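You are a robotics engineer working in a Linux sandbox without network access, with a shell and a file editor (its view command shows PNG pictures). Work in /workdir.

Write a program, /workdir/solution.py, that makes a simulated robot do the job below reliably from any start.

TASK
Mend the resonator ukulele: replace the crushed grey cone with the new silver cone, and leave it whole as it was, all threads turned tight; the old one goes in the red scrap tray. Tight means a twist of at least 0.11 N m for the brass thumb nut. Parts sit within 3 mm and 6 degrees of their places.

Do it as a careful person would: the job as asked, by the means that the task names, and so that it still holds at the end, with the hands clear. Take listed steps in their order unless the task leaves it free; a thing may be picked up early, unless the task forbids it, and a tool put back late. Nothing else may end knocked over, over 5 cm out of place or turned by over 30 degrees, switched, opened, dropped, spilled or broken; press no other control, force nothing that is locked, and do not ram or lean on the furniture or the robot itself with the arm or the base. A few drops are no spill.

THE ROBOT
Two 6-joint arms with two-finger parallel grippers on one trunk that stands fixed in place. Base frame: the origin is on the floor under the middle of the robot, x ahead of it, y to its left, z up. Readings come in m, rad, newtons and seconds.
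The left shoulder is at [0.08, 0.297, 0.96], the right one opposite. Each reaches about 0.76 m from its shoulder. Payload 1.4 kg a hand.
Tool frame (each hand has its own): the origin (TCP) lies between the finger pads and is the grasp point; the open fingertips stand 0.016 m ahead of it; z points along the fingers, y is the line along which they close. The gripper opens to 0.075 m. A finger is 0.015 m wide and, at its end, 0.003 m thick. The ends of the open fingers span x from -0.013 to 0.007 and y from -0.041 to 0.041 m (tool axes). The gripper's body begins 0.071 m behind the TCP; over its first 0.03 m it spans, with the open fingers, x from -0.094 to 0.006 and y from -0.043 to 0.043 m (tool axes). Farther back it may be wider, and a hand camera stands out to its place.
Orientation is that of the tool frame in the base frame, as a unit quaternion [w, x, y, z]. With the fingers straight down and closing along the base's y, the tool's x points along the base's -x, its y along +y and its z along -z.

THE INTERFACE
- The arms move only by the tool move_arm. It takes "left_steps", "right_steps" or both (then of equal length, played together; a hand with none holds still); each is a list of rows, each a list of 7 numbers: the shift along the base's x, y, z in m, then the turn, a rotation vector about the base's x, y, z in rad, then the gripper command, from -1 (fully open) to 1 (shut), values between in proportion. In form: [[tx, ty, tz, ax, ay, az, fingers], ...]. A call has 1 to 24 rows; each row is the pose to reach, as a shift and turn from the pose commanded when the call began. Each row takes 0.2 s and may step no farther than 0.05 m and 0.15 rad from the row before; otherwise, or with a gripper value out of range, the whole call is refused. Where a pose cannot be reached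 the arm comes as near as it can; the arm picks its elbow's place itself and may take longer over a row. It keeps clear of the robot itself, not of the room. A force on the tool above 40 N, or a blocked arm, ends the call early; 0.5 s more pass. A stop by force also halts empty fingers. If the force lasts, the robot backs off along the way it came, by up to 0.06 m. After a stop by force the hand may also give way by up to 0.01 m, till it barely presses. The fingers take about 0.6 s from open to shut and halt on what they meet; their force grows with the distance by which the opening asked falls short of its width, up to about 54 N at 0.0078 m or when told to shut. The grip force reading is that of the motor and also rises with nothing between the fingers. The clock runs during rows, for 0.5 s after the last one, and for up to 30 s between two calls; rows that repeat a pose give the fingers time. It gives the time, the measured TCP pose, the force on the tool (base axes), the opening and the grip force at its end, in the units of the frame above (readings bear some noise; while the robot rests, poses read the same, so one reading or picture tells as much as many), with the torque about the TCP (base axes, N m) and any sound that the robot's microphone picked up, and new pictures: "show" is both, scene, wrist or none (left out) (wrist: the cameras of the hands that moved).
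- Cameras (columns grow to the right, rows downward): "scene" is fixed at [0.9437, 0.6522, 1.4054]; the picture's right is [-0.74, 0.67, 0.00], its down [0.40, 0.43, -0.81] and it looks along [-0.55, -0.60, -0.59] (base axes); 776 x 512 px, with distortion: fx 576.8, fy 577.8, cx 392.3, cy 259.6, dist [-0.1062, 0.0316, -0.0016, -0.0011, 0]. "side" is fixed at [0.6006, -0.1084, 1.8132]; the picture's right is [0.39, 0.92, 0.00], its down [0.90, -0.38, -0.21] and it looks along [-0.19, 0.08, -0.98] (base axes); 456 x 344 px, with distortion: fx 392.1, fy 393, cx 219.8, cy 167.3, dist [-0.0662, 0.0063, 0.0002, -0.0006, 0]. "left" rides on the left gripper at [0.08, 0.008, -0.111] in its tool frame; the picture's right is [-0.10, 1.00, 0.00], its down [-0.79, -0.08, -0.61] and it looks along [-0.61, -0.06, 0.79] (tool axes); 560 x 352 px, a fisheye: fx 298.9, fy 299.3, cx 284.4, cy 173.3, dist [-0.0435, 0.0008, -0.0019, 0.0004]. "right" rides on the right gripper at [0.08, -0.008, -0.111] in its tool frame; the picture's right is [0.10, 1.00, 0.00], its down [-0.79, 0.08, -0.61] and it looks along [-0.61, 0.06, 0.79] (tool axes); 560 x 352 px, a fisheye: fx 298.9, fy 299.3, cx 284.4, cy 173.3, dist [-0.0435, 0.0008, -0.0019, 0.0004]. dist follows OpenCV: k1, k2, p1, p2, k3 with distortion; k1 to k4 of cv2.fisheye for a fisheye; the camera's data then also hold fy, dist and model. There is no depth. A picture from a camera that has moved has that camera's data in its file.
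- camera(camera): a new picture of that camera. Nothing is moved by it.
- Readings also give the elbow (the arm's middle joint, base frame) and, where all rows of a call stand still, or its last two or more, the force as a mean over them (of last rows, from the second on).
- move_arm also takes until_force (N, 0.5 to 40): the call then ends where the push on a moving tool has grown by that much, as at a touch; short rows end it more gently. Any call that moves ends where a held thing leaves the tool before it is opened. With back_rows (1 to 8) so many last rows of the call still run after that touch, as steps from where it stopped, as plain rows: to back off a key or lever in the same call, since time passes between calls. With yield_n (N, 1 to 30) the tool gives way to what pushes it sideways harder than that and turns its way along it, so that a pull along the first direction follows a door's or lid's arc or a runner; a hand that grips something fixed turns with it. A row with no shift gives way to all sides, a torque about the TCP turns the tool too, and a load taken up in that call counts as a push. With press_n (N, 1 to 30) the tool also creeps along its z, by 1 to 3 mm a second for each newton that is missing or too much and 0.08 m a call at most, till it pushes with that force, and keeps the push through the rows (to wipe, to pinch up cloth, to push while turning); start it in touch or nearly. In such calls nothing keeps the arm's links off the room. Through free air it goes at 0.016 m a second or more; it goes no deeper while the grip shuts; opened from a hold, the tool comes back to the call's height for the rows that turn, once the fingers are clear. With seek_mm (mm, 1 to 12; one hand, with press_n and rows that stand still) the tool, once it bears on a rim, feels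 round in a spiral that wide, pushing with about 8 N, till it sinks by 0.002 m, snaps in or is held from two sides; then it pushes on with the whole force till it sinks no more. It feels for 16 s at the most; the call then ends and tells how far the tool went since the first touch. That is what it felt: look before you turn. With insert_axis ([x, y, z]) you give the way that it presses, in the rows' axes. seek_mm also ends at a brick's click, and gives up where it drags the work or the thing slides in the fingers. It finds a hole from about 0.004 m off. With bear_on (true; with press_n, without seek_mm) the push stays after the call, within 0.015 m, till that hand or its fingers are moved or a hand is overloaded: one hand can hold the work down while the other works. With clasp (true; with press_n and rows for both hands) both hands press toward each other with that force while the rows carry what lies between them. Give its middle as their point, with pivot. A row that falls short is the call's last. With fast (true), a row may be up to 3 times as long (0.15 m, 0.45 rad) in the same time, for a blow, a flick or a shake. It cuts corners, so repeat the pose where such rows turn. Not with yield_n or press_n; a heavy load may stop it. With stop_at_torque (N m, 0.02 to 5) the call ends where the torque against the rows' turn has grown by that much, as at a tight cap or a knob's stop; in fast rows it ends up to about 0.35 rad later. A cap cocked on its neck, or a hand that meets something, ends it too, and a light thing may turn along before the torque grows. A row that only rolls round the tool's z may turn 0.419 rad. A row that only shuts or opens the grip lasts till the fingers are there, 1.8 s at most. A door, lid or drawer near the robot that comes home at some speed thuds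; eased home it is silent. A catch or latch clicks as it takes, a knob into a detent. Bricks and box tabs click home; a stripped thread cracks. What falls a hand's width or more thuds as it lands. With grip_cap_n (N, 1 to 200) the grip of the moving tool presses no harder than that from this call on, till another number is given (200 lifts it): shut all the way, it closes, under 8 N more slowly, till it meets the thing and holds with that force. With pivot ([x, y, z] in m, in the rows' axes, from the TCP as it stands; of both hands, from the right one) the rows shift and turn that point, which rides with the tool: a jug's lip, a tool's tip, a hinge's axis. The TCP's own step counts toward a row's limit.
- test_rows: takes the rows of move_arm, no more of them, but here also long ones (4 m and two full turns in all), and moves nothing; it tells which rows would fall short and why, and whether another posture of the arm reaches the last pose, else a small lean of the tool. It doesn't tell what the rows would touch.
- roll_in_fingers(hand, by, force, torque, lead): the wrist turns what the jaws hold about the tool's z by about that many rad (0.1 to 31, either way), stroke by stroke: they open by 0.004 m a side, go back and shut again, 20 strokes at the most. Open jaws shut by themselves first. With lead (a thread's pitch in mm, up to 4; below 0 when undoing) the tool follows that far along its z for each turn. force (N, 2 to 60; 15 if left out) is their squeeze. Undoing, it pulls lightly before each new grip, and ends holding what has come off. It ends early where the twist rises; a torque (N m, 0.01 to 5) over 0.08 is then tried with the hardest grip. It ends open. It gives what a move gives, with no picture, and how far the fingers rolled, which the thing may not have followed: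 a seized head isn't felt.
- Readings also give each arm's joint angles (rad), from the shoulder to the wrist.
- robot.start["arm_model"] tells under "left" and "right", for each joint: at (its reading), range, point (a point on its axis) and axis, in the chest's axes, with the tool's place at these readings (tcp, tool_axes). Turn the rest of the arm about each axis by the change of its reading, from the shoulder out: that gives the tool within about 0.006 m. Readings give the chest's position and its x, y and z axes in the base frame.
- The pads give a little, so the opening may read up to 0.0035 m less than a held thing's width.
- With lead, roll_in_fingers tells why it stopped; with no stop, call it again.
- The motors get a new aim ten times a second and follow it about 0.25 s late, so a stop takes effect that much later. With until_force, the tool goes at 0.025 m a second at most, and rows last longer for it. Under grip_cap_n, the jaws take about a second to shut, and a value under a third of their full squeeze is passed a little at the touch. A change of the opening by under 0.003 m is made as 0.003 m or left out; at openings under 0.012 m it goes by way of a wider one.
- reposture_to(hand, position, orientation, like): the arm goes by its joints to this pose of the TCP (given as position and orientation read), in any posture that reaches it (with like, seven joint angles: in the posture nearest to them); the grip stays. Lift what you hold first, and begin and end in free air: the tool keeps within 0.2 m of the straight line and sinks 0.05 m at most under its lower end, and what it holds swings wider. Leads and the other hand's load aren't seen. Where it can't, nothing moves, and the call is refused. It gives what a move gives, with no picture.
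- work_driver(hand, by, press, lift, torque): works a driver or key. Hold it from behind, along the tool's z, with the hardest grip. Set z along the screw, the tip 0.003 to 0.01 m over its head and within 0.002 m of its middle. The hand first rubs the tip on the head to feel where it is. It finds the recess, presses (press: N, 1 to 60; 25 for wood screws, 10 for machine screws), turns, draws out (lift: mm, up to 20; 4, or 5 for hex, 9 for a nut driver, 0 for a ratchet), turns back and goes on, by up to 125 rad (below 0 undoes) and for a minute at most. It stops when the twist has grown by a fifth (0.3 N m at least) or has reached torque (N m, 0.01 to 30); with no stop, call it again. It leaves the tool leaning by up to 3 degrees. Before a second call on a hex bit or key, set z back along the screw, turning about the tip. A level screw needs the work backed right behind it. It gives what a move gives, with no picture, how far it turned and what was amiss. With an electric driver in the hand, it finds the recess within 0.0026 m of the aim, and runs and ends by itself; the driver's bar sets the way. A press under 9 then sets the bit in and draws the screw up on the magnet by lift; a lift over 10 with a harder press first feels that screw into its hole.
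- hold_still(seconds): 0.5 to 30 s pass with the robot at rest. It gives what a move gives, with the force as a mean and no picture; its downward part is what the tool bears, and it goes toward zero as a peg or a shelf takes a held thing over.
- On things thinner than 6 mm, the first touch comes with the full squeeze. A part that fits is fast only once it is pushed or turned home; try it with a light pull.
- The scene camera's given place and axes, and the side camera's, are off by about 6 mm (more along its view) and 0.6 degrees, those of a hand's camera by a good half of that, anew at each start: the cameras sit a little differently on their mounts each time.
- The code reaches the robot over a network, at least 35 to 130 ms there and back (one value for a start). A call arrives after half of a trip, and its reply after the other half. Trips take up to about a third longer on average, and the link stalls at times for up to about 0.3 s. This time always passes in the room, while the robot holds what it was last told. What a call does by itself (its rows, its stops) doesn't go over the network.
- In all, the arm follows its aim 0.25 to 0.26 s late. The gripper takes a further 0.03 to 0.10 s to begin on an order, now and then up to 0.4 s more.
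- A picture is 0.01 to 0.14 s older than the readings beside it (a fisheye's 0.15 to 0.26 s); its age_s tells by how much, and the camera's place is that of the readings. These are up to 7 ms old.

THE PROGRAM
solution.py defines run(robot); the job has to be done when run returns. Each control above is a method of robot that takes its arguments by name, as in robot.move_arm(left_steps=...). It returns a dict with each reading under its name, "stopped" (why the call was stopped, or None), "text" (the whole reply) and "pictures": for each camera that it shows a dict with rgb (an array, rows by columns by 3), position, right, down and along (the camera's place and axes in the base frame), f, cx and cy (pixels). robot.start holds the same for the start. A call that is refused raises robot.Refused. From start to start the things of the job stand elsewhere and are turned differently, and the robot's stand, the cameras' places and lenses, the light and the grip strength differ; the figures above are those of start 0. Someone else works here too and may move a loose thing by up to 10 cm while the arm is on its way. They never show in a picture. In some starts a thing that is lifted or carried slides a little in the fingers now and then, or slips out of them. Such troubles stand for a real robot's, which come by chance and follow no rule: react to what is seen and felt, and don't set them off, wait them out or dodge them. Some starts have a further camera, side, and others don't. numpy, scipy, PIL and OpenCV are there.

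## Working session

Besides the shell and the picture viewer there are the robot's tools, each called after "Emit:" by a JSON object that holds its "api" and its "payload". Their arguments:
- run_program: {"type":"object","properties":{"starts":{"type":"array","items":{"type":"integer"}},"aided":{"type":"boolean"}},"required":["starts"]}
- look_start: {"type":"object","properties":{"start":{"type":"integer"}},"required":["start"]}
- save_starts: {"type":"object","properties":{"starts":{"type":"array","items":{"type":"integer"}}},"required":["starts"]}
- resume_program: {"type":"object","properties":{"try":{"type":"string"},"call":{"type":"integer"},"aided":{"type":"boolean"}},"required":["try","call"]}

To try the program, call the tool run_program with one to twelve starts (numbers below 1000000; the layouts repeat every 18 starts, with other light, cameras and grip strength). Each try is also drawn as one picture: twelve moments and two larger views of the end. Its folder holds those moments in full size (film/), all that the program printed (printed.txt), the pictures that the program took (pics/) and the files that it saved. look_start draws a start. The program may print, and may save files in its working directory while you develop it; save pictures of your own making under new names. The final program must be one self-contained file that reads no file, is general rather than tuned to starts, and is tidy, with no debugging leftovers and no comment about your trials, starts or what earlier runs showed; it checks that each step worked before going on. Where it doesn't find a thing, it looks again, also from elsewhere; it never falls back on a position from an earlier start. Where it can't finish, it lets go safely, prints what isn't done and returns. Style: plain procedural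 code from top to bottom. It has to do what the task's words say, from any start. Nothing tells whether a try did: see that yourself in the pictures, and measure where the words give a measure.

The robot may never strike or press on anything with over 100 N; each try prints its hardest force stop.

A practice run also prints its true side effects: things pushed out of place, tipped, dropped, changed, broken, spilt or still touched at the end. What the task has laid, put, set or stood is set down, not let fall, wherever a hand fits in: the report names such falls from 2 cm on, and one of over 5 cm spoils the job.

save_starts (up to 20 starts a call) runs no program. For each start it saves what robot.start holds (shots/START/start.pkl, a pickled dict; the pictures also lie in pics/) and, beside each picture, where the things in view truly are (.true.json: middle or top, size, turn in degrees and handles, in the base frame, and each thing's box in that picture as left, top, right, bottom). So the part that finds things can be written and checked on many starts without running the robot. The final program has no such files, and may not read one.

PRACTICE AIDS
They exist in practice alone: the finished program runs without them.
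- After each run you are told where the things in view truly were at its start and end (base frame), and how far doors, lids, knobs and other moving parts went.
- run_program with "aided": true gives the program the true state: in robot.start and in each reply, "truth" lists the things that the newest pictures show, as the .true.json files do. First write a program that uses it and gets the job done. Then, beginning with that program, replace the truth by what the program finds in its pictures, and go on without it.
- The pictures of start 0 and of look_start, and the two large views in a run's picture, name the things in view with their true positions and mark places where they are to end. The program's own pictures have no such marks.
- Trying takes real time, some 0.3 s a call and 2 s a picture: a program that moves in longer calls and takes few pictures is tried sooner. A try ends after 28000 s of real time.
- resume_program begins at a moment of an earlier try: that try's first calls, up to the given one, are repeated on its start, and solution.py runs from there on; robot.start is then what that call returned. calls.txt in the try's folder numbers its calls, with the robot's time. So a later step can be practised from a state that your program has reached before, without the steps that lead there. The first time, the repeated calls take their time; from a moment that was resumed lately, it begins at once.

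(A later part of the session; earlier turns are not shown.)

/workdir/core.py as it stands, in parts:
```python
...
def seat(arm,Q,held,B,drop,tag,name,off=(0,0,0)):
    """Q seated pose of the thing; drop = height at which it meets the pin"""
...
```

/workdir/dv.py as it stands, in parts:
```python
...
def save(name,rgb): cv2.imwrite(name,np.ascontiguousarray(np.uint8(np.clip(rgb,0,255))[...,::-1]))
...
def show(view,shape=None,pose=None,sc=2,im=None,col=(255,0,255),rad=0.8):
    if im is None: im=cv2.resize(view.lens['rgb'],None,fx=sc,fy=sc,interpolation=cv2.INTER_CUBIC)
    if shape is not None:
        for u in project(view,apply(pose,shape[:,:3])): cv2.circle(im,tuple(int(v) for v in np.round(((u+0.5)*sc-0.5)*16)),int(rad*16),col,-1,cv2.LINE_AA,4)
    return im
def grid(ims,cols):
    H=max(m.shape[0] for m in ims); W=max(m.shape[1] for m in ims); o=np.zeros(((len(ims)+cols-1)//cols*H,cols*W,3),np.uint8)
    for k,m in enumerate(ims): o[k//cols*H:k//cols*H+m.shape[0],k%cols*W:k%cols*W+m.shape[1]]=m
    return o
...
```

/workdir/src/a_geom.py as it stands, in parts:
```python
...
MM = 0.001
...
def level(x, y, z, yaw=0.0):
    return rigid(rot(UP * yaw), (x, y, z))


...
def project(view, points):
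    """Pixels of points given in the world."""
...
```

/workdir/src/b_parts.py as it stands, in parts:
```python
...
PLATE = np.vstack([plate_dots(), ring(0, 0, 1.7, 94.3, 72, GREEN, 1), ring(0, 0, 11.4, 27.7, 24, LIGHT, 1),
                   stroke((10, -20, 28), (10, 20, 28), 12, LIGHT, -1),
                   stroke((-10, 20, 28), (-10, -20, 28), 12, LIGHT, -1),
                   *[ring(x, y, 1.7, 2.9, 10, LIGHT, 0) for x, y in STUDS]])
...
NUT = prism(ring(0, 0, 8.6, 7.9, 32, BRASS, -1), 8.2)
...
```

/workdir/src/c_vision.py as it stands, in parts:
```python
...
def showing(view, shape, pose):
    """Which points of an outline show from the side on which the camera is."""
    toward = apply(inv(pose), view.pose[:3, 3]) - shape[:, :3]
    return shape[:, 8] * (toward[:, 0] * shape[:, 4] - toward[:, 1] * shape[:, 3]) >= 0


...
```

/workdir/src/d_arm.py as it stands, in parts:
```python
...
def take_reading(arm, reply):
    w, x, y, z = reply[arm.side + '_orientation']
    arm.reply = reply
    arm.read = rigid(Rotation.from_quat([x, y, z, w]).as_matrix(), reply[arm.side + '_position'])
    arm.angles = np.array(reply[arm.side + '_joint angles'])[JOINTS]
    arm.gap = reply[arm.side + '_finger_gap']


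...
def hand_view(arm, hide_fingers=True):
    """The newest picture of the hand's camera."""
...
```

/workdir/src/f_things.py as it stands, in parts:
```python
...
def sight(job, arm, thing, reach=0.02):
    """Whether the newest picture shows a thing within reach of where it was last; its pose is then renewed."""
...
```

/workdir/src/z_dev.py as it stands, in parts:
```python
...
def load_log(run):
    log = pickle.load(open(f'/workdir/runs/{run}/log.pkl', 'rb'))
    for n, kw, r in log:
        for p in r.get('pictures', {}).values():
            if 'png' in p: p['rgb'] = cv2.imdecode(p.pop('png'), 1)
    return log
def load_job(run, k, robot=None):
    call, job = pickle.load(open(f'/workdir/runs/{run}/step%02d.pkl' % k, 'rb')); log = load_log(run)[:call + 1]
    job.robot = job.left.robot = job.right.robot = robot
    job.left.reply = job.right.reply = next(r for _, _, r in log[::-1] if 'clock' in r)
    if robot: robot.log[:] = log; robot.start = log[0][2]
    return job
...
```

```bash
cd /workdir && cat src/i_nuts.py src/y_run.py src/z_dev.py build.py dv.py pics.py
```

```text
# ---------------------------------------------------------------- turning the thumb nuts

PITCH, NUT_TIGHT, NUT_FREE = 0.8 * MM, 2 * MM, 7 * MM


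def stud_pose(job, nut, heading, tilt, height=4.5 * MM):
    return pinch_pose(apply(job.body.pose, [*nut.seat[:2, 3], height]), heading, tilt)


def swing_step(tilt):
    """Radians a row in a quick stroke: fewer where the wrist goes round a wider circle."""
    return min(0.435, 0.435 * np.sqrt(0.079 / (0.044 + 0.2 * np.sin(tilt))))


def choose_swing(job, arm, nut):
    """The tilt at which strokes round a stud turn its nut fastest, and the headings between which they go."""
    heights, ahead, best = height_map(job, nut), bearing(arm, (job.body.pose @ nut.seat)[:3, 3]), None
    for tilt in np.arange(10, 46, 5) * DEG:
        if not usable(arm, stud_pose(job, nut, ahead, tilt), nut, heights):
            continue
        ends = [ahead, ahead]
        for k, step in enumerate((-4 * DEG, 4 * DEG)):
            while clears(arm, tool := stud_pose(job, nut, ends[k] + step, tilt), 24 * MM, heights) and \
                    in_reach(arm, tool):
                ends[k] += step
        span = ends[1] - ends[0]
        rate = (span - 20 * DEG) / (2 * span / swing_step(tilt) + 3) * (1 - tilt / 3)
        if span > 45 * DEG and (best is None or rate > best.rate):
            best = SimpleNamespace(tilt=tilt, ahead=ahead, low=ends[0], high=ends[1], rate=rate)
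    if best is None:
        raise Trouble('a stud is out of reach')
    note('swing', round(best.tilt / DEG), round((best.low - ahead) / DEG), round((best.high - ahead) / DEG))
    return best


def arc(job, arm, nut, swing, start, end, step, heights=(4.5 * MM, 4.5 * MM)):
    """Poses that turn the hand about a stud's axis."""
    count = int(abs(end - start) / step) + 2
    return [stud_pose(job, nut, heading, swing.tilt, height)
            for heading, height in np.linspace((start, heights[0]), (end, heights[1]), count)[1:]]


def heading_now(arm, swing):
    return swing.ahead + wrap(heading_of(aimed_pose(arm)) - swing.ahead)


def spin(job, arm, nut, swing, turns):
    """Turn a nut by quick strokes, undoing it for turns above zero; its first undoing stroke grips hard."""
    start, end = (swing.low, swing.high) if turns > 0 else (swing.high, swing.low)
    heights = (4 * MM, 4.5 * MM) if turns > 0 else (5.5 * MM, 4 * MM)
    for k in range(int(np.ceil(abs(turns) * 2 * np.pi / (swing.high - swing.low - 15 * DEG)))):
        back = arc(job, arm, nut, swing, heading_now(arm, swing), start, swing_step(swing.tilt), heights[::-1])
        forth = arc(job, arm, nut, swing, start, end, swing_step(swing.tilt), heights)
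        squeeze = 8 * MM if turns > 0 and k == 0 else 12 * MM
        follow(arm, back + forth, [23 * MM] * len(back) + [squeeze] * len(forth), fast=True)
        if not squeeze + 1.2 * MM < arm.gap < 17.5 * MM:
            raise Trouble('the thumb nut is not between the fingers')
    note('spun', k + 1, arm.gap, arm.reply[arm.side + '_finger_force'], arm.reply[arm.side + '_ft_force'])


def tighten(job, arm, nut, swing):
    """Turn a nut slowly till it twice in a row stops the wrist; whether it did."""
    stops = 0
    for _ in range(int(4 * np.pi / (swing.high - swing.low)) + 2):
        start = min(swing.high, heading_now(arm, swing) + 1.2) if stops else swing.high
        back = arc(job, arm, nut, swing, heading_now(arm, swing), start, swing_step(swing.tilt))
        follow(arm, back, [23 * MM] * len(back), fast=True, grip_cap_n=200)
        follow(arm, back[-1:] * 4, [0.0] * 4, grip_cap_n=35)
        if not 12 * MM < arm.gap < 17.5 * MM:
            raise Trouble('the thumb nut is not between the fingers')
        follow(arm, arc(job, arm, nut, swing, start, max(swing.low, start - 3.1), 0.135), stop_at_torque=0.18)
        turned = start - heading_now(arm, swing)
        note('tighten', round(turned, 2), bool(arm.reply['stopped']), arm.gap, arm.reply[arm.side + '_finger_force'])
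        stops = stops + 1 if arm.reply['stopped'] and (stops == 0 or turned < 0.7) else int(bool(arm.reply['stopped']))
        if stops == 2:
            break
    set_fingers(arm, 23 * MM, grip_cap_n=200)
    return stops == 2


def nut_height(job, arm, nut):
    """How high a nut's foot stands over the deck in the newest picture; None if its stud is bare."""
    view, seat = hand_view(arm), job.body.pose @ nut.seat
    pose, share, hits = max((fit([view], NUT, raised(seat, rise * MM), freedom(0.3, 4, 0.1, 0.01))
                             for rise in (-5, -2.5, 0)), key=lambda found: found[2])
    height = (inv(job.body.pose) @ pose)[2, 3]
    note('nut height', round(share, 2), hits, round(height / MM, 1))
    truth('nut', 'body')
    return height if share > 0.5 and 0 < height < NUT_FREE + 2 * MM else None


def look_at_stud(job, arm, nut, swing):
    """Swing back over a stud with open fingers and measure how high its nut stands."""
    if norm((aimed_pose(arm) - stud_pose(job, nut, heading_now(arm, swing), swing.tilt))[:3, 3]) < 8 * MM:
        back = arc(job, arm, nut, swing, heading_now(arm, swing), swing.ahead, swing_step(swing.tilt))
        follow(arm, back, [23 * MM] * len(back), fast=True)
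    hover(job, arm, nut, swing.ahead, swing.tilt)
    height = nut_height(job, arm, nut)
    if height is None:
        nut.seated = False
        raise Trouble('a thumb nut is not on its stud')
    return height


def unscrew(job, arm, nut):
    """Undo a nut till it stands loose on its stud, and lift it off."""
    locate(job, arm, job.body)
    swing = choose_swing(job, arm, nut)
    for batch in range(5):
        height = look_at_stud(job, arm, nut, swing)
        if batch and height > NUT_FREE - PITCH:
            return pick(job, arm, nut, swing.ahead, swing.tilt)
        settle(arm, stud_pose(job, nut, swing.ahead, swing.tilt))
        spin(job, arm, nut, swing, max(0, NUT_FREE - height) / PITCH + 0.6)
    raise Trouble('a thumb nut does not come loose')


def screw_on(job, nut):
    """Set a nut on its stud and turn it tight."""
    arm = job.left
    if nut.seated:
        locate(job, arm, job.body)
    swing = choose_swing(job, arm, nut)
    if nut.seated:
        height = look_at_stud(job, arm, nut, swing)
        settle(arm, stud_pose(job, nut, swing.ahead, swing.tilt))
    else:
        fetch(job, arm, nut, lambda: [job.body.pose @ nut.seat], tilts=[swing.tilt, *TILTS])
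        press_home(arm, bring_over(job, arm, [job.body.pose @ nut.seat], job.body), always_stir=True)
        tool = aimed_pose(arm)
        about = level(*(true_pose(arm) @ arm.held)[:3, 3])
        turns = np.linspace(0, max(-1.0, swing.low - heading_now(arm, swing)), 6)[1:]
        follow(arm, [about @ level(0, 0, 0, turn) @ inv(about) @ tool for turn in turns], fast=True)
        set_fingers(arm, 23 * MM)
        arm.load, nut.seated, height = None, True, NUT_FREE - PITCH
        place(job, job.body, job.body.pose)
    for _ in range(3):
        if height > NUT_TIGHT + PITCH:
            spin(job, arm, nut, swing, (NUT_TIGHT - height) / PITCH)
        tight = tighten(job, arm, nut, swing)
        height = look_at_stud(job, arm, nut, swing)
        if tight and height < NUT_TIGHT + 1.5 * PITCH:
            return
        settle(arm, stud_pose(job, nut, swing.ahead, swing.tilt))
    raise Trouble('a thumb nut does not turn tight')


# ---------------------------------------------------------------- the job

def look_over(job):
    """Find the body, the tray and the new cone, map the table, and keep a place free for the plate."""
    arm = job.left
    park(job.right)
    if not arm.ready:
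        prepare_arm(job, arm)
    views = table_views(arm)
    seen = fixed_views(job)
    for thing in (job.tray, job.new_cone):
        if thing.pose is None:
            thing.pose = next(iter(likely_poses(job, seen + views, thing, [TABLE])), None)
    if not job.new_cone.seated:
        locate(job, arm, job.new_cone)
    locate(job, arm, job.body)
    map_table(job, views)
    if job.plate.seated:
        job.kept = choose_grip(job, arm, job.plate, free_spots(job, arm, job.plate)).goal
    truth('cone', 'plate', 'tray')


def take_off(job, part):
    """Take a nut, the plate or the bridge off the body and set it on the table."""
    arm = job.left
    if not part.seated:
        locate(job, arm, part)
        if part.pose[2, 3] < TABLE + 15 * MM:
            return
    if part.seated and part.outline is NUT:
        unscrew(job, arm, part)
    else:
        if part is job.plate:
            travel(arm, look_pose(arm, job.kept[:3, 3], height=CRUISE + 0.03), look=True)
            check_spot(job, arm, part, job.kept)
        fetch(job, arm, part, lambda: free_spots(job, arm, part))
    set_aside(job, arm)


def tray_goals(job, arm):
    toward = rot(UP * bearing(arm, job.tray.pose[:3, 3])) @ [-10 * MM, 0, 0]
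    return [level(*shift) @ raised(job.tray.pose, 4 * MM) for shift in ((0, 0, 0), toward)]


def in_tray(job):
    middle = (inv(job.tray.pose) @ job.old_cone.pose)[:3, 3]
    return not job.old_cone.seated and abs(middle[:2]).max() < 23 * MM and middle[2] < 12 * MM


def scrap_old_cone(job):
    """Lay the crushed cone in the tray, with the arm that needs to lean less for it."""
    cone, leans = job.old_cone, {}
    if job.tray.pose is None:
        locate(job, job.left, job.tray)
    for arm in (job.left, job.right):
        try:
            lean = choose_grip(job, arm, cone, tray_goals(job, arm)).tilt
            leans[arm.side] = max(lean, 30 * DEG)
        except Trouble:
            leans[arm.side] = np.inf
    arm, idle = (job.left, job.right) if leans['left'] < leans['right'] + DEG else (job.right, job.left)
    park(idle)
    if not arm.ready:
        prepare_arm(job, arm)
    locate(job, arm, job.tray)
    fetch(job, arm, cone, lambda: tray_goals(job, arm))
    lower_onto(arm, bring_over(job, arm, tray_goals(job, arm), job.tray))
    locate(job, arm, job.tray)
    if not (sight(job, arm, cone) and in_tray(job)):
        raise Trouble('the crushed cone does not lie in the tray')
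    park(job.right)


def put_back(job, part):
    """Seat the new cone, the bridge or the plate in the body, and check by a picture that it sits right."""
    arm, body, keyed = job.left, job.body, bool(part.period)
    fetch(job, arm, part, lambda: [body.pose @ part.seat], keyed)
    press_home(arm, bring_over(job, arm, [body.pose @ part.seat], body, keyed))
    release(arm)
    sight(job, arm, body)
    seat = body.pose @ part.seat
    outline, spread = (HUB, freedom(2, 0.2, 0.01, 0.01)) if part is job.new_cone else (part.outline, freedom(2, 2, 1, 2))
    pose, share, _ = fit([hand_view(arm)], outline, seat, spread, widths=(6, 4, 2, 2))
    off = untwist(inv(seat) @ pose)
    note('seated', part.name, round(share, 2), pose=pose, was=seat)
    if share < 0.5 or norm(off[:3]) > 3 * MM or norm(off[3:]) > 4 * DEG:
        raise Trouble(f'the {part.name} does not sit right')
    part.seated = True
    place(job, body, body.pose)
    if part is job.new_cone:
        job.bridge.seat[:2, 3] = off[:2]


def finish(job):
    park(job.left)
    park(job.right)


def list_steps(job):
    return [('look over the table', look_over),
            *[(f'take off thumb nut {k + 1}', take_off, nut) for k, nut in enumerate(job.nuts)],
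            ('take off the cover plate', take_off, job.plate),
            ('take off the bridge', take_off, job.bridge),
            ('lay the crushed cone in the tray', scrap_old_cone),
            ('seat the new cone', put_back, job.new_cone),
            ('put the bridge back', put_back, job.bridge),
            ('put the cover plate back', put_back, job.plate),
            *[(f'screw on thumb nut {k + 1}', screw_on, nut) for k, nut in enumerate(job.nuts)],
            ('draw the hands back', finish)]


def attempt(job, step, *parts):
    """Do a step; after a mishap, free the hands, look the table over and do the step afresh."""
    for tries in range(4):
        try:
            if tries:
                let_go(job)
                look_over(job)
            return step(job, *parts)
        except (Trouble, job.robot.Refused) as trouble:
            note('TROUBLE', trouble)
            if tries == 3:
                raise


def run(robot):
    job = make_job(robot)
    steps = list_steps(job)
    for k, (_, step, *parts) in enumerate(steps):
        try:
            attempt(job, step, *parts)
        except (Trouble, robot.Refused) as trouble:
            print(f'Stopped: {trouble}. Not done:', '; '.join(words for words, *_ in steps[k:]))
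            let_go(job)
            return


# ================================================================ development only
import pickle, time, sys
np.set_printoptions(precision=1, suppress=True, linewidth=170)
REC = None
def mmdeg(T): x = untwist(T); return np.r_[x[:3] * 1e3, np.degrees(x[3:])].round(1)
def note(*a, pose=None, was=None):
    s = ' '.join(map(str, a))
    if pose is not None: s += ' ' + str(mmdeg(pose if was is None else inv(was) @ pose))
    print('  #%d t%.0f' % (len(REC.log) - 1, REC.clock) if REC else '', s)
def truth(*names):
    r = next((r for _, _, r in REC.log[::-1] if r.get('truth')), {})
    for t in r.get('truth', []):
        if any(n in t['name'] for n in names): print('        TRUE', t['name'], t.get('centre'), t.get('yaw'), t.get('tilt'), t.get('foot_top_z'))
def packed(r):
    return {**r, 'pictures': {n: {**{k: v for k, v in p.items() if k != 'rgb'}, 'png': cv2.imencode('.png', p['rgb'])[1]} for n, p in r.get('pictures', {}).items()}}
class Rec:
    def __init__(s, robot): s._r = robot; s.start = robot.start; s.Refused = robot.Refused; s.log = [('start', {}, robot.start)]; s.clock = 0
    def __getattr__(s, n):
        f = getattr(s._r, n)
        def g(**kw):
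            try: r = f(**kw)
            except s.Refused as e:
                print('REFUSED', n, e); s.log.append((n, kw, {'refused': str(e)})); raise
            s.log.append((n, kw, packed(r))); s.clock = r.get('clock', s.clock)
            ex = [l for l in r['text'].split('\n') if not l.startswith(('left_', 'right_', 'clock', 'chest', 'left joints', 'right joints'))]
            if r.get('stopped') or (ex and n != 'camera'): print('  #%d t%.0f' % (len(s.log) - 1, s.clock), 'REPLY', r.get('stopped'), ex)
            return r
        return g
    def dump(s):
        for n, kw, r in s.log:
            for p in r.get('pictures', {}).values():
                if 'rgb' in p: p['png'] = cv2.imencode('.png', p.pop('rgb'))[1]
        pickle.dump(s.log, open('log.pkl', 'wb'))
def checkpoint(job, k):
    robot = job.robot; keep = (job.left.reply, job.right.reply)
    job.robot = job.left.robot = job.right.robot = job.left.reply = job.right.reply = None
    pickle.dump((len(robot.log) - 1, job), open('step%02d.pkl' % k, 'wb'))
    job.robot = job.left.robot = job.right.robot = robot; job.left.reply, job.right.reply = keep
def load_log(run):
    log = pickle.load(open(f'/workdir/runs/{run}/log.pkl', 'rb'))
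    for n, kw, r in log:
        for p in r.get('pictures', {}).values():
            if 'png' in p: p['rgb'] = cv2.imdecode(p.pop('png'), 1)
    return log
def load_job(run, k, robot=None):
    call, job = pickle.load(open(f'/workdir/runs/{run}/step%02d.pkl' % k, 'rb')); log = load_log(run)[:call + 1]
    job.robot = job.left.robot = job.right.robot = robot
    job.left.reply = job.right.reply = next(r for _, _, r in log[::-1] if 'clock' in r)
    if robot: robot.log[:] = log; robot.start = log[0][2]
    return job
def run(robot):
    global REC
    robot = REC = Rec(robot); t0 = time.time()
    try:
        job = load_job(*RESUME, robot) if RESUME else make_job(robot)
        steps = list_steps(job)
        for k in range(RESUME[1] if RESUME else 0, min(LAST + 1, len(steps))):
            checkpoint(job, k); print('STEP', k, steps[k][0], 'call', len(robot.log) - 1, 't', robot.clock, 'real %.0f' % (time.time() - t0))
            try: attempt(job, *steps[k][1:]) if RETRY else steps[k][1](job, *steps[k][2:])
            except (Trouble, robot.Refused) as e:
                print('GAVE UP', e); RETRY and let_go(job); break
        else:
            checkpoint(job, k + 1); print('END call', len(robot.log) - 1, 't', robot.clock, 'real %.0f' % (time.time() - t0))
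            if EXTRA: exec(open('/workdir/' + EXTRA).read(), {**globals(), 'job': job})
    finally: robot.dump()
"""build.py [dev] [last=N] [resume=run:step] [extra=file]"""
import sys, glob, re
o = dict(a.split('=') if '=' in a else (a, 1) for a in sys.argv[1:])
s = ''.join(open(f).read() for f in sorted(glob.glob('/workdir/src/[a-y]_*.py')))
if 'dev' in o:
    r = o.get('resume'); r = (r.split(':')[0], int(r.split(':')[1])) if r else None
    s += open('/workdir/src/z_dev.py').read() + f"LAST = {o.get('last', 99)}\nRESUME = {r!r}\nRETRY = {'noretry' not in o}\nEXTRA = {o.get('extra')!r}\n"
    if r:
        import pickle; print('resume at call', pickle.load(open(f'/workdir/runs/{r[0]}/step%02d.pkl' % r[1], 'rb'))[0])
else:
    s = re.sub(r'(?m)^ *(if [^:\n]*: )?(note|truth)\(.*\n', '', s)
compile(s, 'solution.py', 'exec'); open(o.get('out', '/workdir/solution.py'), 'w').write(s); print(s.count('\n'), 'lines')
import glob as _g
for _f in sorted(_g.glob('/workdir/src/[a-z]_*.py')): exec(compile(open(_f).read(),_f,'exec'))
import json
np.set_printoptions(precision=3)
def save(name,rgb): cv2.imwrite(name,np.ascontiguousarray(np.uint8(np.clip(rgb,0,255))[...,::-1]))
def fake(start): return SimpleNamespace(start=start)
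def show(view,shape=None,pose=None,sc=2,im=None,col=(255,0,255),rad=0.8):
    if im is None: im=cv2.resize(view.lens['rgb'],None,fx=sc,fy=sc,interpolation=cv2.INTER_CUBIC)
    if shape is not None:
        for u in project(view,apply(pose,shape[:,:3])): cv2.circle(im,tuple(int(v) for v in np.round(((u+0.5)*sc-0.5)*16)),int(rad*16),col,-1,cv2.LINE_AA,4)
    return im
def grid(ims,cols):
    H=max(m.shape[0] for m in ims); W=max(m.shape[1] for m in ims); o=np.zeros(((len(ims)+cols-1)//cols*H,cols*W,3),np.uint8)
    for k,m in enumerate(ims): o[k//cols*H:k//cols*H+m.shape[0],k%cols*W:k%cols*W+m.shape[1]]=m
    return o
def truth_of(i):
    T={}
    for f in sorted(_g.glob(f'/workdir/shots/{i}/pics/*.true.json')):
        for t in json.load(open(f))['things']: T[t['name']]=t
    return T
def view_at(job,log,c,side='left',**k):
    arm=getattr(job,side); take_reading(arm,log[c][2]); return hand_view(arm,**k)
from dv import *
run=sys.argv[1]; log=load_log(run)
if len(sys.argv)==2: print([(i,*r['pictures']) for i,(n,kw,r) in enumerate(log) if r.get('pictures')])
else:
    ims=[]
    for c in map(int,sys.argv[2:]):
        for n,p in log[c][2].get('pictures',{}).items():
            im=p['rgb'].copy()
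            if im.shape[1]>560: im=cv2.resize(im,(534,352),interpolation=cv2.INTER_AREA)
            cv2.putText(im,str(c),(5,20),0,0.6,(255,0,255),2); ims.append(im)
    save('v/a.png',grid(ims,3))
```

```bash
cd /workdir && python3 build.py dev noretry && ls runs | tail -12 && cat runs/017_start1/printed.txt | cut -c1-200 | head -60
```

```text
1440 lines
016_start0
016_start1
016_start7
017_start0
017_start1
017_start12
017_start13
017_start16
017_start4
017_start5
017_start7
017_start9
STEP 0 look over the table call 0 t 0 real 0
  #3 t6 mount 0.91 [ 4.5 -1.5  0.5 -0.1 -0.  -0.2]
  #5 t6 likely body 0.49 [471. 247. 798.   0.   0. -64.]
  #5 t6 likely body 0.14 [483. 199. 798.   0.   0. 116.]
  #6 t12 calibrate 0.91 471 0.27 [478.6 238.8 798.    0.    0.  -63.2]
  #7 t16 calibrate 0.92 496 0.73 [476.7 236.8 798.    0.    0.  -64.2]
  #8 t19 calibrate 0.79 430 0.71 [474.7 237.5 798.    0.    0.  -64. ]
  #9 t22 calibrate 0.91 471 0.71 [475.  237.4 798.    0.    0.  -63.9]
  #10 t25 calibrate 0.92 509 0.71 [476.  237.5 798.    0.    0.  -64. ]
  #11 t28 calibrate 0.92 463 0.9 [475.9 238.  798.    0.    0.  -64. ]
  #20 t46 likely tray 0.9 [ 606. -113.  740.    0.    0.  -41.]
  #20 t46 likely tray 0.62 [ 633. -137.  740.    0.    0.  -41.]
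  #20 t46 likely new cone 0.46 [225. 319. 740.   0.   0.   0.]
  #20 t46 likely new cone 0.39 [282. 502. 740.   0.   0.   0.]
  #21 t52 sight new cone 0 0.14 21 [ 2.1 -0.9  0.6  0.  -0.1  0. ]
  #21 t52 sight new cone 0.02 0.64 99 [10.1 -5.1 -1.1  0.5  0.1  4. ]
  #22 t54 sight body 0 0.91 481 [ 1.3 -0.8  0.2 -0.1 -0.  -0.2]
  #22 t54 grip left cover plate swing 35 tilt 10 [322.  96. 740.   0.   0.   0.]
END call 22 t 54.4 real 122
  #23 t54 REPLY None ['every row is in reach']
0 0 {'stopped': None, 'text': 'every row is in reach', 'every row is in reach': '', 'pictures': {}}
  #24 t54 REPLY None ['every row is in reach']
0 10 {'stopped': None, 'text': 'every row is in reach', 'every row is in reach': '', 'pictures': {}}
  #25 t54 REPLY None ['every row is in reach']
40 0 {'stopped': None, 'text': 'every row is in reach', 'every row is in reach': '', 'pictures': {}}
  #26 t54 REPLY None ['every row is in reach']
40 10 {'stopped': None, 'text': 'every row is in reach', 'every row is in reach': '', 'pictures': {}}
  #27 t54 REPLY None ['every row is in reach']
60 0 {'stopped': None, 'text': 'every row is in reach', 'every row is in reach': '', 'pictures': {}}
  #28 t54 REPLY None ['every row is in reach']
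60 10 {'stopped': None, 'text': 'every row is in reach', 'every row is in reach': '', 'pictures': {}}
  #29 t54 REPLY None ['every row is in reach']
75 0 {'stopped': None, 'text': 'every row is in reach', 'every row is in reach': '', 'pictures': {}}
  #30 t54 REPLY None ['every row is in reach']
75 10 {'stopped': None, 'text': 'every row is in reach', 'every row is in reach': '', 'pictures': {}}
  #31 t54 REPLY None ['every row is in reach']
90 0 {'stopped': None, 'text': 'every row is in reach', 'every row is in reach': '', 'pictures': {}}
  #32 t54 REPLY None ['every row is in reach']
90 10 {'stopped': None, 'text': 'every row is in reach', 'every row is in reach': '', 'pictures': {}}
  #33 t54 REPLY None ["left hand would fall short: row 1 (row 1: the arm would meet the robot's body; short by 0.013 m and 0.087 rad; no clear posture reaches the last pose from here; it does with the
105 0 {'stopped': None, 'text': "left hand would fall short: row 1 (row 1: the arm would meet the robot's body; short by 0.013 m and 0.087 rad; no clear posture reaches the last pose from here; it doe
  #34 t54 REPLY None ["left hand would fall short: row 1 (row 1: the arm would meet the robot's body; short by 0.011 m and 0.087 rad; no clear posture reaches the last pose from here; it does with the
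105 10 {'stopped': None, 'text': "left hand would fall short: row 1 (row 1: the arm would meet the robot's body; short by 0.011 m and 0.087 rad; no clear posture reaches the last pose from here; it do
```

Emit:
{"api": "run_program", "payload": {"starts": [10,4,7], "aided": true}}

```text
start 10: the program ran to its end; ended at 219 s after 73 calls; force stops 0; side effects: ru nut0 is still touched; picture: runs/018_start10/film.png
truly, at the start (base frame, m): teal resonator ukulele body middle [0.366, 0.102, 0.774], turned -74.0 degrees; new silver cone middle [0.325, 0.389, 0.758], turned -98.0 degrees; round wooden bridge middle [0.356, 0.138, 0.813], turned -74.0 degrees; silver cover plate middle [0.356, 0.138, 0.813], turned -74.0 degrees; brass thumb nut middle [0.332, 0.22, 0.805], turned -74.0 degrees; brass thumb nut middle [0.434, 0.104, 0.805], turned -74.0 degrees; brass thumb nut middle [0.309, 0.067, 0.805], turned -74.0 degrees; crushed grey cone middle [0.356, 0.138, 0.792], turned -74.0 degrees; scrap top [0.345, -0.202, 0.744], turned -89.0 degrees; red scrap tray middle [0.345, -0.202, 0.754], turned -89.0 degrees; polishing cloth middle [0.544, 0.43, 0.76], its own corners [[0.553, 0.39, 0.741], [0.618, 0.45, 0.741], [0.565, 0.371, 0.765], [0.422, 0.464, 0.741]], 22% lying open; brass baseplate middle [0.5, -0.202, 0.747], turned -90.0 degrees; wound coil middle [0.585, -0.192, 0.746], turned -90.0 degrees
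truly, at the end (base frame, m): teal resonator ukulele body middle [0.366, 0.102, 0.774], turned -74.0 degrees; new silver cone middle [0.325, 0.389, 0.758], turned -98.0 degrees; round wooden bridge middle [0.356, 0.138, 0.813], turned -74.0 degrees; silver cover plate middle [0.356, 0.138, 0.813], turned -74.0 degrees; brass thumb nut middle [0.332, 0.22, 0.811], turned 28.0 degrees; brass thumb nut middle [0.434, 0.103, 0.805], turned -74.0 degrees; brass thumb nut middle [0.309, 0.067, 0.805], turned -74.0 degrees; crushed grey cone middle [0.356, 0.138, 0.792], turned -74.0 degrees; scrap top [0.345, -0.202, 0.744], turned -89.0 degrees; steel pole piece middle [0.484, -0.491, 0.759], turned -90.0 degrees; polishing cloth middle [0.544, 0.43, 0.76], its own corners [[0.553, 0.39, 0.741], [0.618, 0.45, 0.741], [0.565, 0.371, 0.765], [0.422, 0.464, 0.741]], 22% lying open; steel pole piece middle [0.484, -0.525, 0.759], turned -90.0 degrees; steel pole piece middle [0.484, -0.559, 0.759], turned -90.0 degrees; steel pole piece middle [0.484, -0.593, 0.759], turned -90.0 degrees; steel pole piece middle [0.52, -0.491, 0.759], turned -90.0 degrees; pole block middle [0.502, -0.542, 0.747], turned -90.0 degrees
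827]
        TRUE crushed grey cone [0.356, 0.138, 0.792] -74.0 0 [0.774, 0.811]
STEP 1 take off thumb nut 1 call 22 t 55.1 real 106
  #23 t56 sight body 0 0.92 476 [ 0.  -0.   0.1 -0.1  0.  -0. ]
  #23 t56 swing 10 -116 112
  #24 t59 sight body 0 0.91 365 [ 0.2 -1.9 -1.5 -0.2  0.2 -0.1]
  #24 t59 nut height 0.75 24 1.2
        TRUE teal resonator ukulele body [0.366, 0.102, 0.774] -74.0 0 [0.74, 0.808]
        TRUE brass thumb nut [0.332, 0.22, 0.805] -74.0 0 [0.8, 0.809]
        TRUE brass thumb nut [0.434, 0.104, 0.805] -74.0 0 [0.8, 0.809]
        TRUE brass thumb nut [0.309, 0.067, 0.805] -74.0 0 [0.8, 0.809]
  #40 t125 spun 14 0.0147 22.6 [-0.1, -0.5, -0.3]
  #42 t128 sight body 0 0.9 349 [ 0.4 -0.4  0.7  0.   0.2 -0.2]
  #42 t128 nut height 0.78 25 5.5
        TRUE teal resonator ukulele body [0.366, 0.102, 0.774] -74.0 0 [0.74, 0.808]
        TRUE brass thumb nut [0.332, 0.22, 0.81] -6.0 0 [0.805, 0.814]
        TRUE brass thumb nut [0.433, 0.104, 0.805] -74.0 0 [0.8, 0.809]
        TRUE brass thumb nut [0.308, 0.067, 0.805] -74.0 0 [0.8, 0.809]
  #49 t152 spun 5 0.0145 17.6 [-0.9, -1.1, 0.6]
  #51 t155 sight body 0 0.89 344 [-1.2  1.   0.  -0.1  0.2  0.3]
  #51 t155 nut height 0.84 27 5.6
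        TRUE teal resonator ukulele body [0.366, 0.102, 0.774] -74.0 0 [0.74, 0.808]
        TRUE brass thumb nut [0.332, 0.22, 0.81] -13.0 0 [0.805, 0.814]
        TRUE brass thumb nut [0.434, 0.104, 0.805] -74.0 0 [0.8, 0.809]
        TRUE brass thumb nut [0.308, 0.067, 0.805] -74.0 0 [0.8, 0.809]
  #57 t174 spun 4 0.0145 22.5 [-1.1, -0.9, 0.0]
  #59 t177 sight body 0 0.88 346 [ 1.4 -1.   0.  -0.1  0.2 -0.3]
  #59 t177 nut height 0.84 27 5.7
        TRUE teal resonator ukulele body [0.366, 0.102, 0.774] -74.0 0 [0.74, 0.808]
        TRUE brass thumb nut [0.332, 0.22, 0.81] 111.0 0 [0.805, 0.814]
        TRUE brass thumb nut [0.434, 0.104, 0.805] -74.0 0 [0.8, 0.809]
        TRUE brass thumb nut [0.308, 0.067, 0.805] -74.0 0 [0.8, 0.809]
  #65 t197 spun 4 0.0143 18.0 [0.0, 0.3, -0.3]
  #67 t200 sight body 0 0.89 345 [ 0.   0.4 -0.4 -0.1  0.3  0. ]
  #67 t200 nut height 0.72 23 5.8
        TRUE teal resonator ukulele body [0.366, 0.102, 0.774] -74.0 0 [0.74, 0.808]
        TRUE brass thumb nut [0.332, 0.22, 0.81] -107.0 0 [0.805, 0.814]
        TRUE brass thumb nut [0.434, 0.103, 0.805] -74.0 0 [0.8, 0.809]
        TRUE brass thumb nut [0.308, 0.067, 0.805] -74.0 0 [0.8, 0.809]
  #73 t219 spun 4 0.0143 18.0 [0.1, 0.0, 0.5]
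GAVE UP a thumb nut does not come loose

start 4: the program ran to its end; ended at 240 s after 77 calls; force stops 0; side effects: ru nut0 is still touched; picture: runs/018_start4/film.png
truly, at the start (base frame, m): teal resonator ukulele body middle [0.451, 0.112, 0.774], turned -98.0 degrees; new silver cone middle [0.49, 0.363, 0.759], turned -90.0 degrees; round wooden bridge middle [0.456, 0.149, 0.813], turned -98.0 degrees; silver cover plate middle [0.456, 0.149, 0.813], turned -98.0 degrees; brass thumb nut middle [0.468, 0.234, 0.805], turned -98.0 degrees; brass thumb nut middle [0.513, 0.086, 0.805], turned -98.0 degrees; brass thumb nut middle [0.384, 0.104, 0.805], turned -98.0 degrees; crushed grey cone middle [0.456, 0.149, 0.792], turned -98.0 degrees; scrap top [0.424, -0.226, 0.744], turned -80.0 degrees; red scrap tray middle [0.424, -0.226, 0.754], turned -80.0 degrees; brass baseplate middle [0.6, -0.202, 0.747], turned -90.0 degrees
truly, at the end (base frame, m): teal resonator ukulele body middle [0.452, 0.112, 0.774], turned -99.0 degrees; new silver cone middle [0.49, 0.363, 0.759], turned -90.0 degrees; round wooden bridge middle [0.458, 0.149, 0.813], turned -99.0 degrees; silver cover plate middle [0.458, 0.149, 0.813], turned -99.0 degrees; brass thumb nut middle [0.471, 0.233, 0.81], turned -66.0 degrees; brass thumb nut middle [0.514, 0.085, 0.805], turned -99.0 degrees; brass thumb nut middle [0.385, 0.105, 0.805], turned -99.0 degrees; crushed grey cone middle [0.458, 0.149, 0.792], turned -99.0 degrees; scrap top [0.424, -0.226, 0.744], turned -80.0 degrees; polishing cloth middle [0.644, 0.43, 0.76], its own corners [[0.653, 0.39, 0.741], [0.718, 0.45, 0.741], [0.665, 0.371, 0.765], [0.522, 0.464, 0.741]], 22% lying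 open; red scrap tray middle [0.424, -0.226, 0.754], turned -80.0 degrees; steel pole piece middle [0.584, -0.491, 0.759], turned -90.0 degrees; steel pole piece middle [0.584, -0.525, 0.759], turned -90.0 degrees; steel pole piece middle [0.584, -0.559, 0.759], turned -90.0 degrees; steel pole piece middle [0.584, -0.593, 0.759], turned -90.0 degrees; wax tin middle [0.84, 0.393, 0.76], turned -90.0 degrees

        TRUE red scrap tray [0.424, -0.226, 0.754] -80.0 0 [0.74, 0.768]
STEP 1 take off thumb nut 1 call 22 t 54.7 real 103
  #23 t56 sight body 0 0.94 491 [-0.4  0.4  0.2 -0.1 -0.   0. ]
  #23 t56 swing 10 -112 116
  #24 t59 sight body 0 0.87 454 [ 0.5 -1.8 -1.3 -0.   0.  -0. ]
  #24 t59 nut height 0.78 25 0.6
        TRUE teal resonator ukulele body [0.451, 0.112, 0.774] -98.0 0 [0.74, 0.808]
        TRUE brass thumb nut [0.468, 0.234, 0.805] -98.0 0 [0.8, 0.809]
        TRUE brass thumb nut [0.513, 0.086, 0.805] -98.0 0 [0.8, 0.809]
        TRUE brass thumb nut [0.384, 0.104, 0.805] -98.0 0 [0.8, 0.809]
  #41 t131 spun 15 0.0148 31.9 [-1.3, -0.7, -0.4]
  #43 t133 sight body 0 0.86 445 [ 0.4  0.4  0.8  0.1  0.2 -0.2]
  #43 t133 nut height 0.75 24 5.1
        TRUE teal resonator ukulele body [0.452, 0.112, 0.774] -98.0 0 [0.74, 0.808]
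        TRUE brass thumb nut [0.468, 0.234, 0.81] -71.0 0 [0.805, 0.814]
        TRUE brass thumb nut [0.513, 0.086, 0.805] -98.0 0 [0.8, 0.809]
        TRUE brass thumb nut [0.385, 0.104, 0.805] -98.0 0 [0.8, 0.809]
  #50 t158 spun 5 0.0148 29.6 [-0.5, -0.7, 0.5]
  #52 t161 sight body 0 0.86 438 [ 0.2  0.3 -0.   0.2  0.1 -0.3]
  #52 t161 nut height 0.69 22 5.4
        TRUE teal resonator ukulele body [0.452, 0.112, 0.774] -98.0 0 [0.74, 0.808]
        TRUE brass thumb nut [0.469, 0.234, 0.81] -73.0 0 [0.805, 0.814]
        TRUE brass thumb nut [0.514, 0.086, 0.805] -98.0 0 [0.8, 0.809]
        TRUE brass thumb nut [0.385, 0.104, 0.805] -98.0 0 [0.8, 0.809]
  #59 t185 spun 5 0.0148 25.6 [-0.1, -0.1, -0.1]
  #61 t188 sight body 0 0.86 439 [ 0.   0.8 -0.   0.1  0.  -0.1]
  #61 t188 nut height 0.72 23 5.4
        TRUE teal resonator ukulele body [0.452, 0.112, 0.774] -98.0 0 [0.74, 0.808]
        TRUE brass thumb nut [0.47, 0.234, 0.81] -79.0 0 [0.805, 0.814]
        TRUE brass thumb nut [0.514, 0.086, 0.805] -98.0 0 [0.8, 0.809]
        TRUE brass thumb nut [0.385, 0.105, 0.805] -98.0 0 [0.8, 0.809]
  #68 t212 spun 5 0.0148 29.8 [1.2, -0.8, 0.0]
  #70 t215 sight body 0 0.87 448 [ 0.4  0.   0.5  0.1 -0.  -0.1]
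  #70 t215 nut height 0.78 25 5.5
        TRUE teal resonator ukulele body [0.452, 0.112, 0.774] -98.0 0 [0.74, 0.808]
        TRUE brass thumb nut [0.47, 0.233, 0.81] -78.0 0 [0.805, 0.814]
        TRUE brass thumb nut [0.514, 0.086, 0.805] -98.0 0 [0.8, 0.809]
        TRUE brass thumb nut [0.385, 0.105, 0.805] -98.0 0 [0.8, 0.809]
  #77 t240 spun 5 0.0148 25.4 [2.0, -1.4, -0.3]
GAVE UP a thumb nut does not come loose

start 7: the program ran to its end; ended at 229 s after 75 calls; force stops 0; side effects: none; picture: runs/018_start7/film.png
truly, at the start (base frame, m): teal resonator ukulele body middle [0.556, 0.111, 0.774], turned -89.0 degrees; new silver cone middle [0.463, 0.346, 0.758], turned -93.0 degrees; round wooden bridge middle [0.556, 0.149, 0.813], turned -89.0 degrees; silver cover plate middle [0.556, 0.149, 0.813], turned -89.0 degrees; brass thumb nut middle [0.555, 0.234, 0.805], turned -89.0 degrees; brass thumb nut middle [0.621, 0.095, 0.805], turned -89.0 degrees; brass thumb nut middle [0.491, 0.094, 0.805], turned -89.0 degrees; crushed grey cone middle [0.556, 0.149, 0.792], turned -89.0 degrees; scrap top [0.416, -0.256, 0.744], turned -97.0 degrees; red scrap tray middle [0.416, -0.256, 0.754], turned -97.0 degrees; brass baseplate middle [0.6, -0.202, 0.747], turned -90.0 degrees
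truly, at the end (base frame, m): teal resonator ukulele body middle [0.557, 0.112, 0.774], turned -90.0 degrees; new silver cone middle [0.463, 0.346, 0.758], turned -93.0 degrees; round wooden bridge middle [0.557, 0.149, 0.813], turned -90.0 degrees; silver cover plate middle [0.557, 0.149, 0.813], turned -90.0 degrees; brass thumb nut middle [0.59, 0.254, 0.747], turned 102.0 degrees; brass thumb nut middle [0.622, 0.095, 0.805], turned -90.0 degrees; brass thumb nut middle [0.492, 0.094, 0.805], turned -89.0 degrees; crushed grey cone middle [0.557, 0.149, 0.792], turned -90.0 degrees; scrap top [0.416, -0.256, 0.744], turned -97.0 degrees; polishing cloth middle [0.644, 0.43, 0.76], its own corners [[0.653, 0.39, 0.741], [0.718, 0.45, 0.741], [0.665, 0.371, 0.765], [0.522, 0.464, 0.741]], 22% lying open; red scrap tray middle [0.416, -0.256, 0.754], turned -97.0 degrees; wax tin middle [0.84, 0.393, 0.76], turned -90.0 degrees; white spray cap middle [0.84, 0.478, 0.759], turned -90.0 degrees; steel pole piece middle [0.584, -0.491, 0.759], turned -90.0 degrees; steel pole piece middle [0.584, -0.525, 0.759], turned -90.0 degrees; steel pole piece middle [0.584, -0.559, 0.759], turned -90.0 degrees
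 [0.416, -0.256, 0.754] -97.0 0 [0.74, 0.768]
        TRUE brass baseplate [0.6, -0.202, 0.747] -90.0 0 [0.74, 0.754]
STEP 1 take off thumb nut 1 call 22 t 52.4 real 104
  #23 t54 sight body 0 0.91 495 [-0.   0.1  0.1 -0.   0.1  0. ]
  #23 t54 swing 10 -112 116
  #24 t56 sight body 0 0.83 426 [ 1.2 -0.6  0.7  0.2  0.3 -0.2]
  #24 t56 nut height 0.88 28 0.9
        TRUE teal resonator ukulele body [0.556, 0.111, 0.774] -89.0 0 [0.74, 0.808]
        TRUE brass thumb nut [0.555, 0.234, 0.805] -89.0 0 [0.8, 0.809]
        TRUE brass thumb nut [0.621, 0.095, 0.805] -89.0 0 [0.8, 0.809]
        TRUE brass thumb nut [0.491, 0.094, 0.805] -89.0 0 [0.8, 0.809]
  #40 t124 spun 14 0.015 18.9 [1.0, 0.2, 0.3]
  #42 t126 sight body 0 0.84 438 [ 0.4  0.6  0.8  0.4  0.2 -0.3]
  #42 t126 nut height 0.91 29 5.1
        TRUE teal resonator ukulele body [0.556, 0.111, 0.774] -90.0 0 [0.74, 0.808]
        TRUE brass thumb nut [0.555, 0.234, 0.81] 57.0 0 [0.805, 0.814]
        TRUE brass thumb nut [0.621, 0.095, 0.805] -90.0 0 [0.8, 0.809]
        TRUE brass thumb nut [0.491, 0.094, 0.805] -90.0 0 [0.8, 0.809]
  #50 t155 spun 6 0.015 18.9 [-2.5, 0.1, 0.0]
  #52 t158 sight body 0 0.84 440 [ 0.4  0.1 -0.   0.3  0.3 -0.2]
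  #52 t158 nut height 0.78 25 5.4
        TRUE teal resonator ukulele body [0.557, 0.111, 0.774] -90.0 0 [0.74, 0.808]
        TRUE brass thumb nut [0.556, 0.234, 0.81] -77.0 0 [0.805, 0.814]
        TRUE brass thumb nut [0.622, 0.094, 0.805] -90.0 0 [0.8, 0.809]
        TRUE brass thumb nut [0.491, 0.094, 0.805] -90.0 0 [0.8, 0.809]
  #59 t183 spun 5 0.015 19.5 [-3.7, -0.1, -0.2]
  #61 t186 sight body 0 0.85 447 [-1.9  1.  -0.5  0.2  0.2  0.2]
  #61 t186 nut height 0.91 29 5.0
        TRUE teal resonator ukulele body [0.557, 0.112, 0.774] -90.0 0 [0.74, 0.808]
        TRUE brass thumb nut [0.556, 0.234, 0.81] -78.0 0 [0.805, 0.814]
        TRUE brass thumb nut [0.622, 0.095, 0.805] -90.0 0 [0.8, 0.809]
        TRUE brass thumb nut [0.492, 0.094, 0.805] -89.0 0 [0.8, 0.809]
  #69 t216 spun 6 0.0151 19.6 [-2.2, 0.7, -0.2]
  #71 t219 sight body 0 0.85 444 [ 0.8 -0.2  0.3  0.3  0.3 -0.2]
  #71 t219 nut height 0.91 29 5.7
        TRUE teal resonator ukulele body [0.557, 0.112, 0.774] -90.0 0 [0.74, 0.808]
        TRUE brass thumb nut [0.557, 0.234, 0.81] 147.0 0 [0.805, 0.814]
        TRUE brass thumb nut [0.622, 0.095, 0.805] -90.0 0 [0.8, 0.809]
        TRUE brass thumb nut [0.492, 0.094, 0.805] -89.0 0 [0.8, 0.809]
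GAVE UP the thumb nut is not between the fingers
```

```bash
cd /workdir && cat > t30.py <<'EOF'
from dv import *
ims=[]
for run,calls in (('018_start10',(24,42)),('018_start4',(24,43)),('018_start7',(24,42))):
    log=load_log(run); job=load_job(run,1); arm=job.left
    for c in calls:
        take_reading(arm,log[c][2]); sight(job,arm,job.body)
        v=hand_view(arm); nut=job.nuts[0]
        z=2 if c==24 else 7
        pose=job.body.pose@level(*nut.seat[:2,3],z*MM)
        sh=NUT[showing(v,NUT,pose)]
        im=show(v,sh,pose,sc=8,rad=1.5)
        im=show(v,PLATE,job.body.pose,sc=8,im=im,col=(0,255,0),rad=1.5)
        u=(project(v,pose[:3,3])*8).astype(int)
        ims.append(im[u[1]-250:u[1]+200,u[0]-250:u[0]+250])
save('v/a.png',grid([ims[k] for k in (0,2,4,1,3,5)],3))
EOF
python3 t30.py
```

```text
 sight body 0 0.91 365 [ 0.2 -2.  -1.4 -0.2  0.2 -0.1]
 sight body 0 0.9 349 [ 0.4 -0.4  0.7  0.   0.2 -0.2]
 sight body 0 0.87 454 [ 0.1 -1.4 -1.1 -0.   0.  -0. ]
 sight body 0 0.86 445 [ 0.4  0.4  0.8  0.1  0.2 -0.2]
 sight body 0 0.83 426 [ 1.2 -0.5  0.9  0.2  0.3 -0.2]
 sight body 0 0.84 438 [ 0.4  0.6  0.8  0.4  0.2 -0.3]
```

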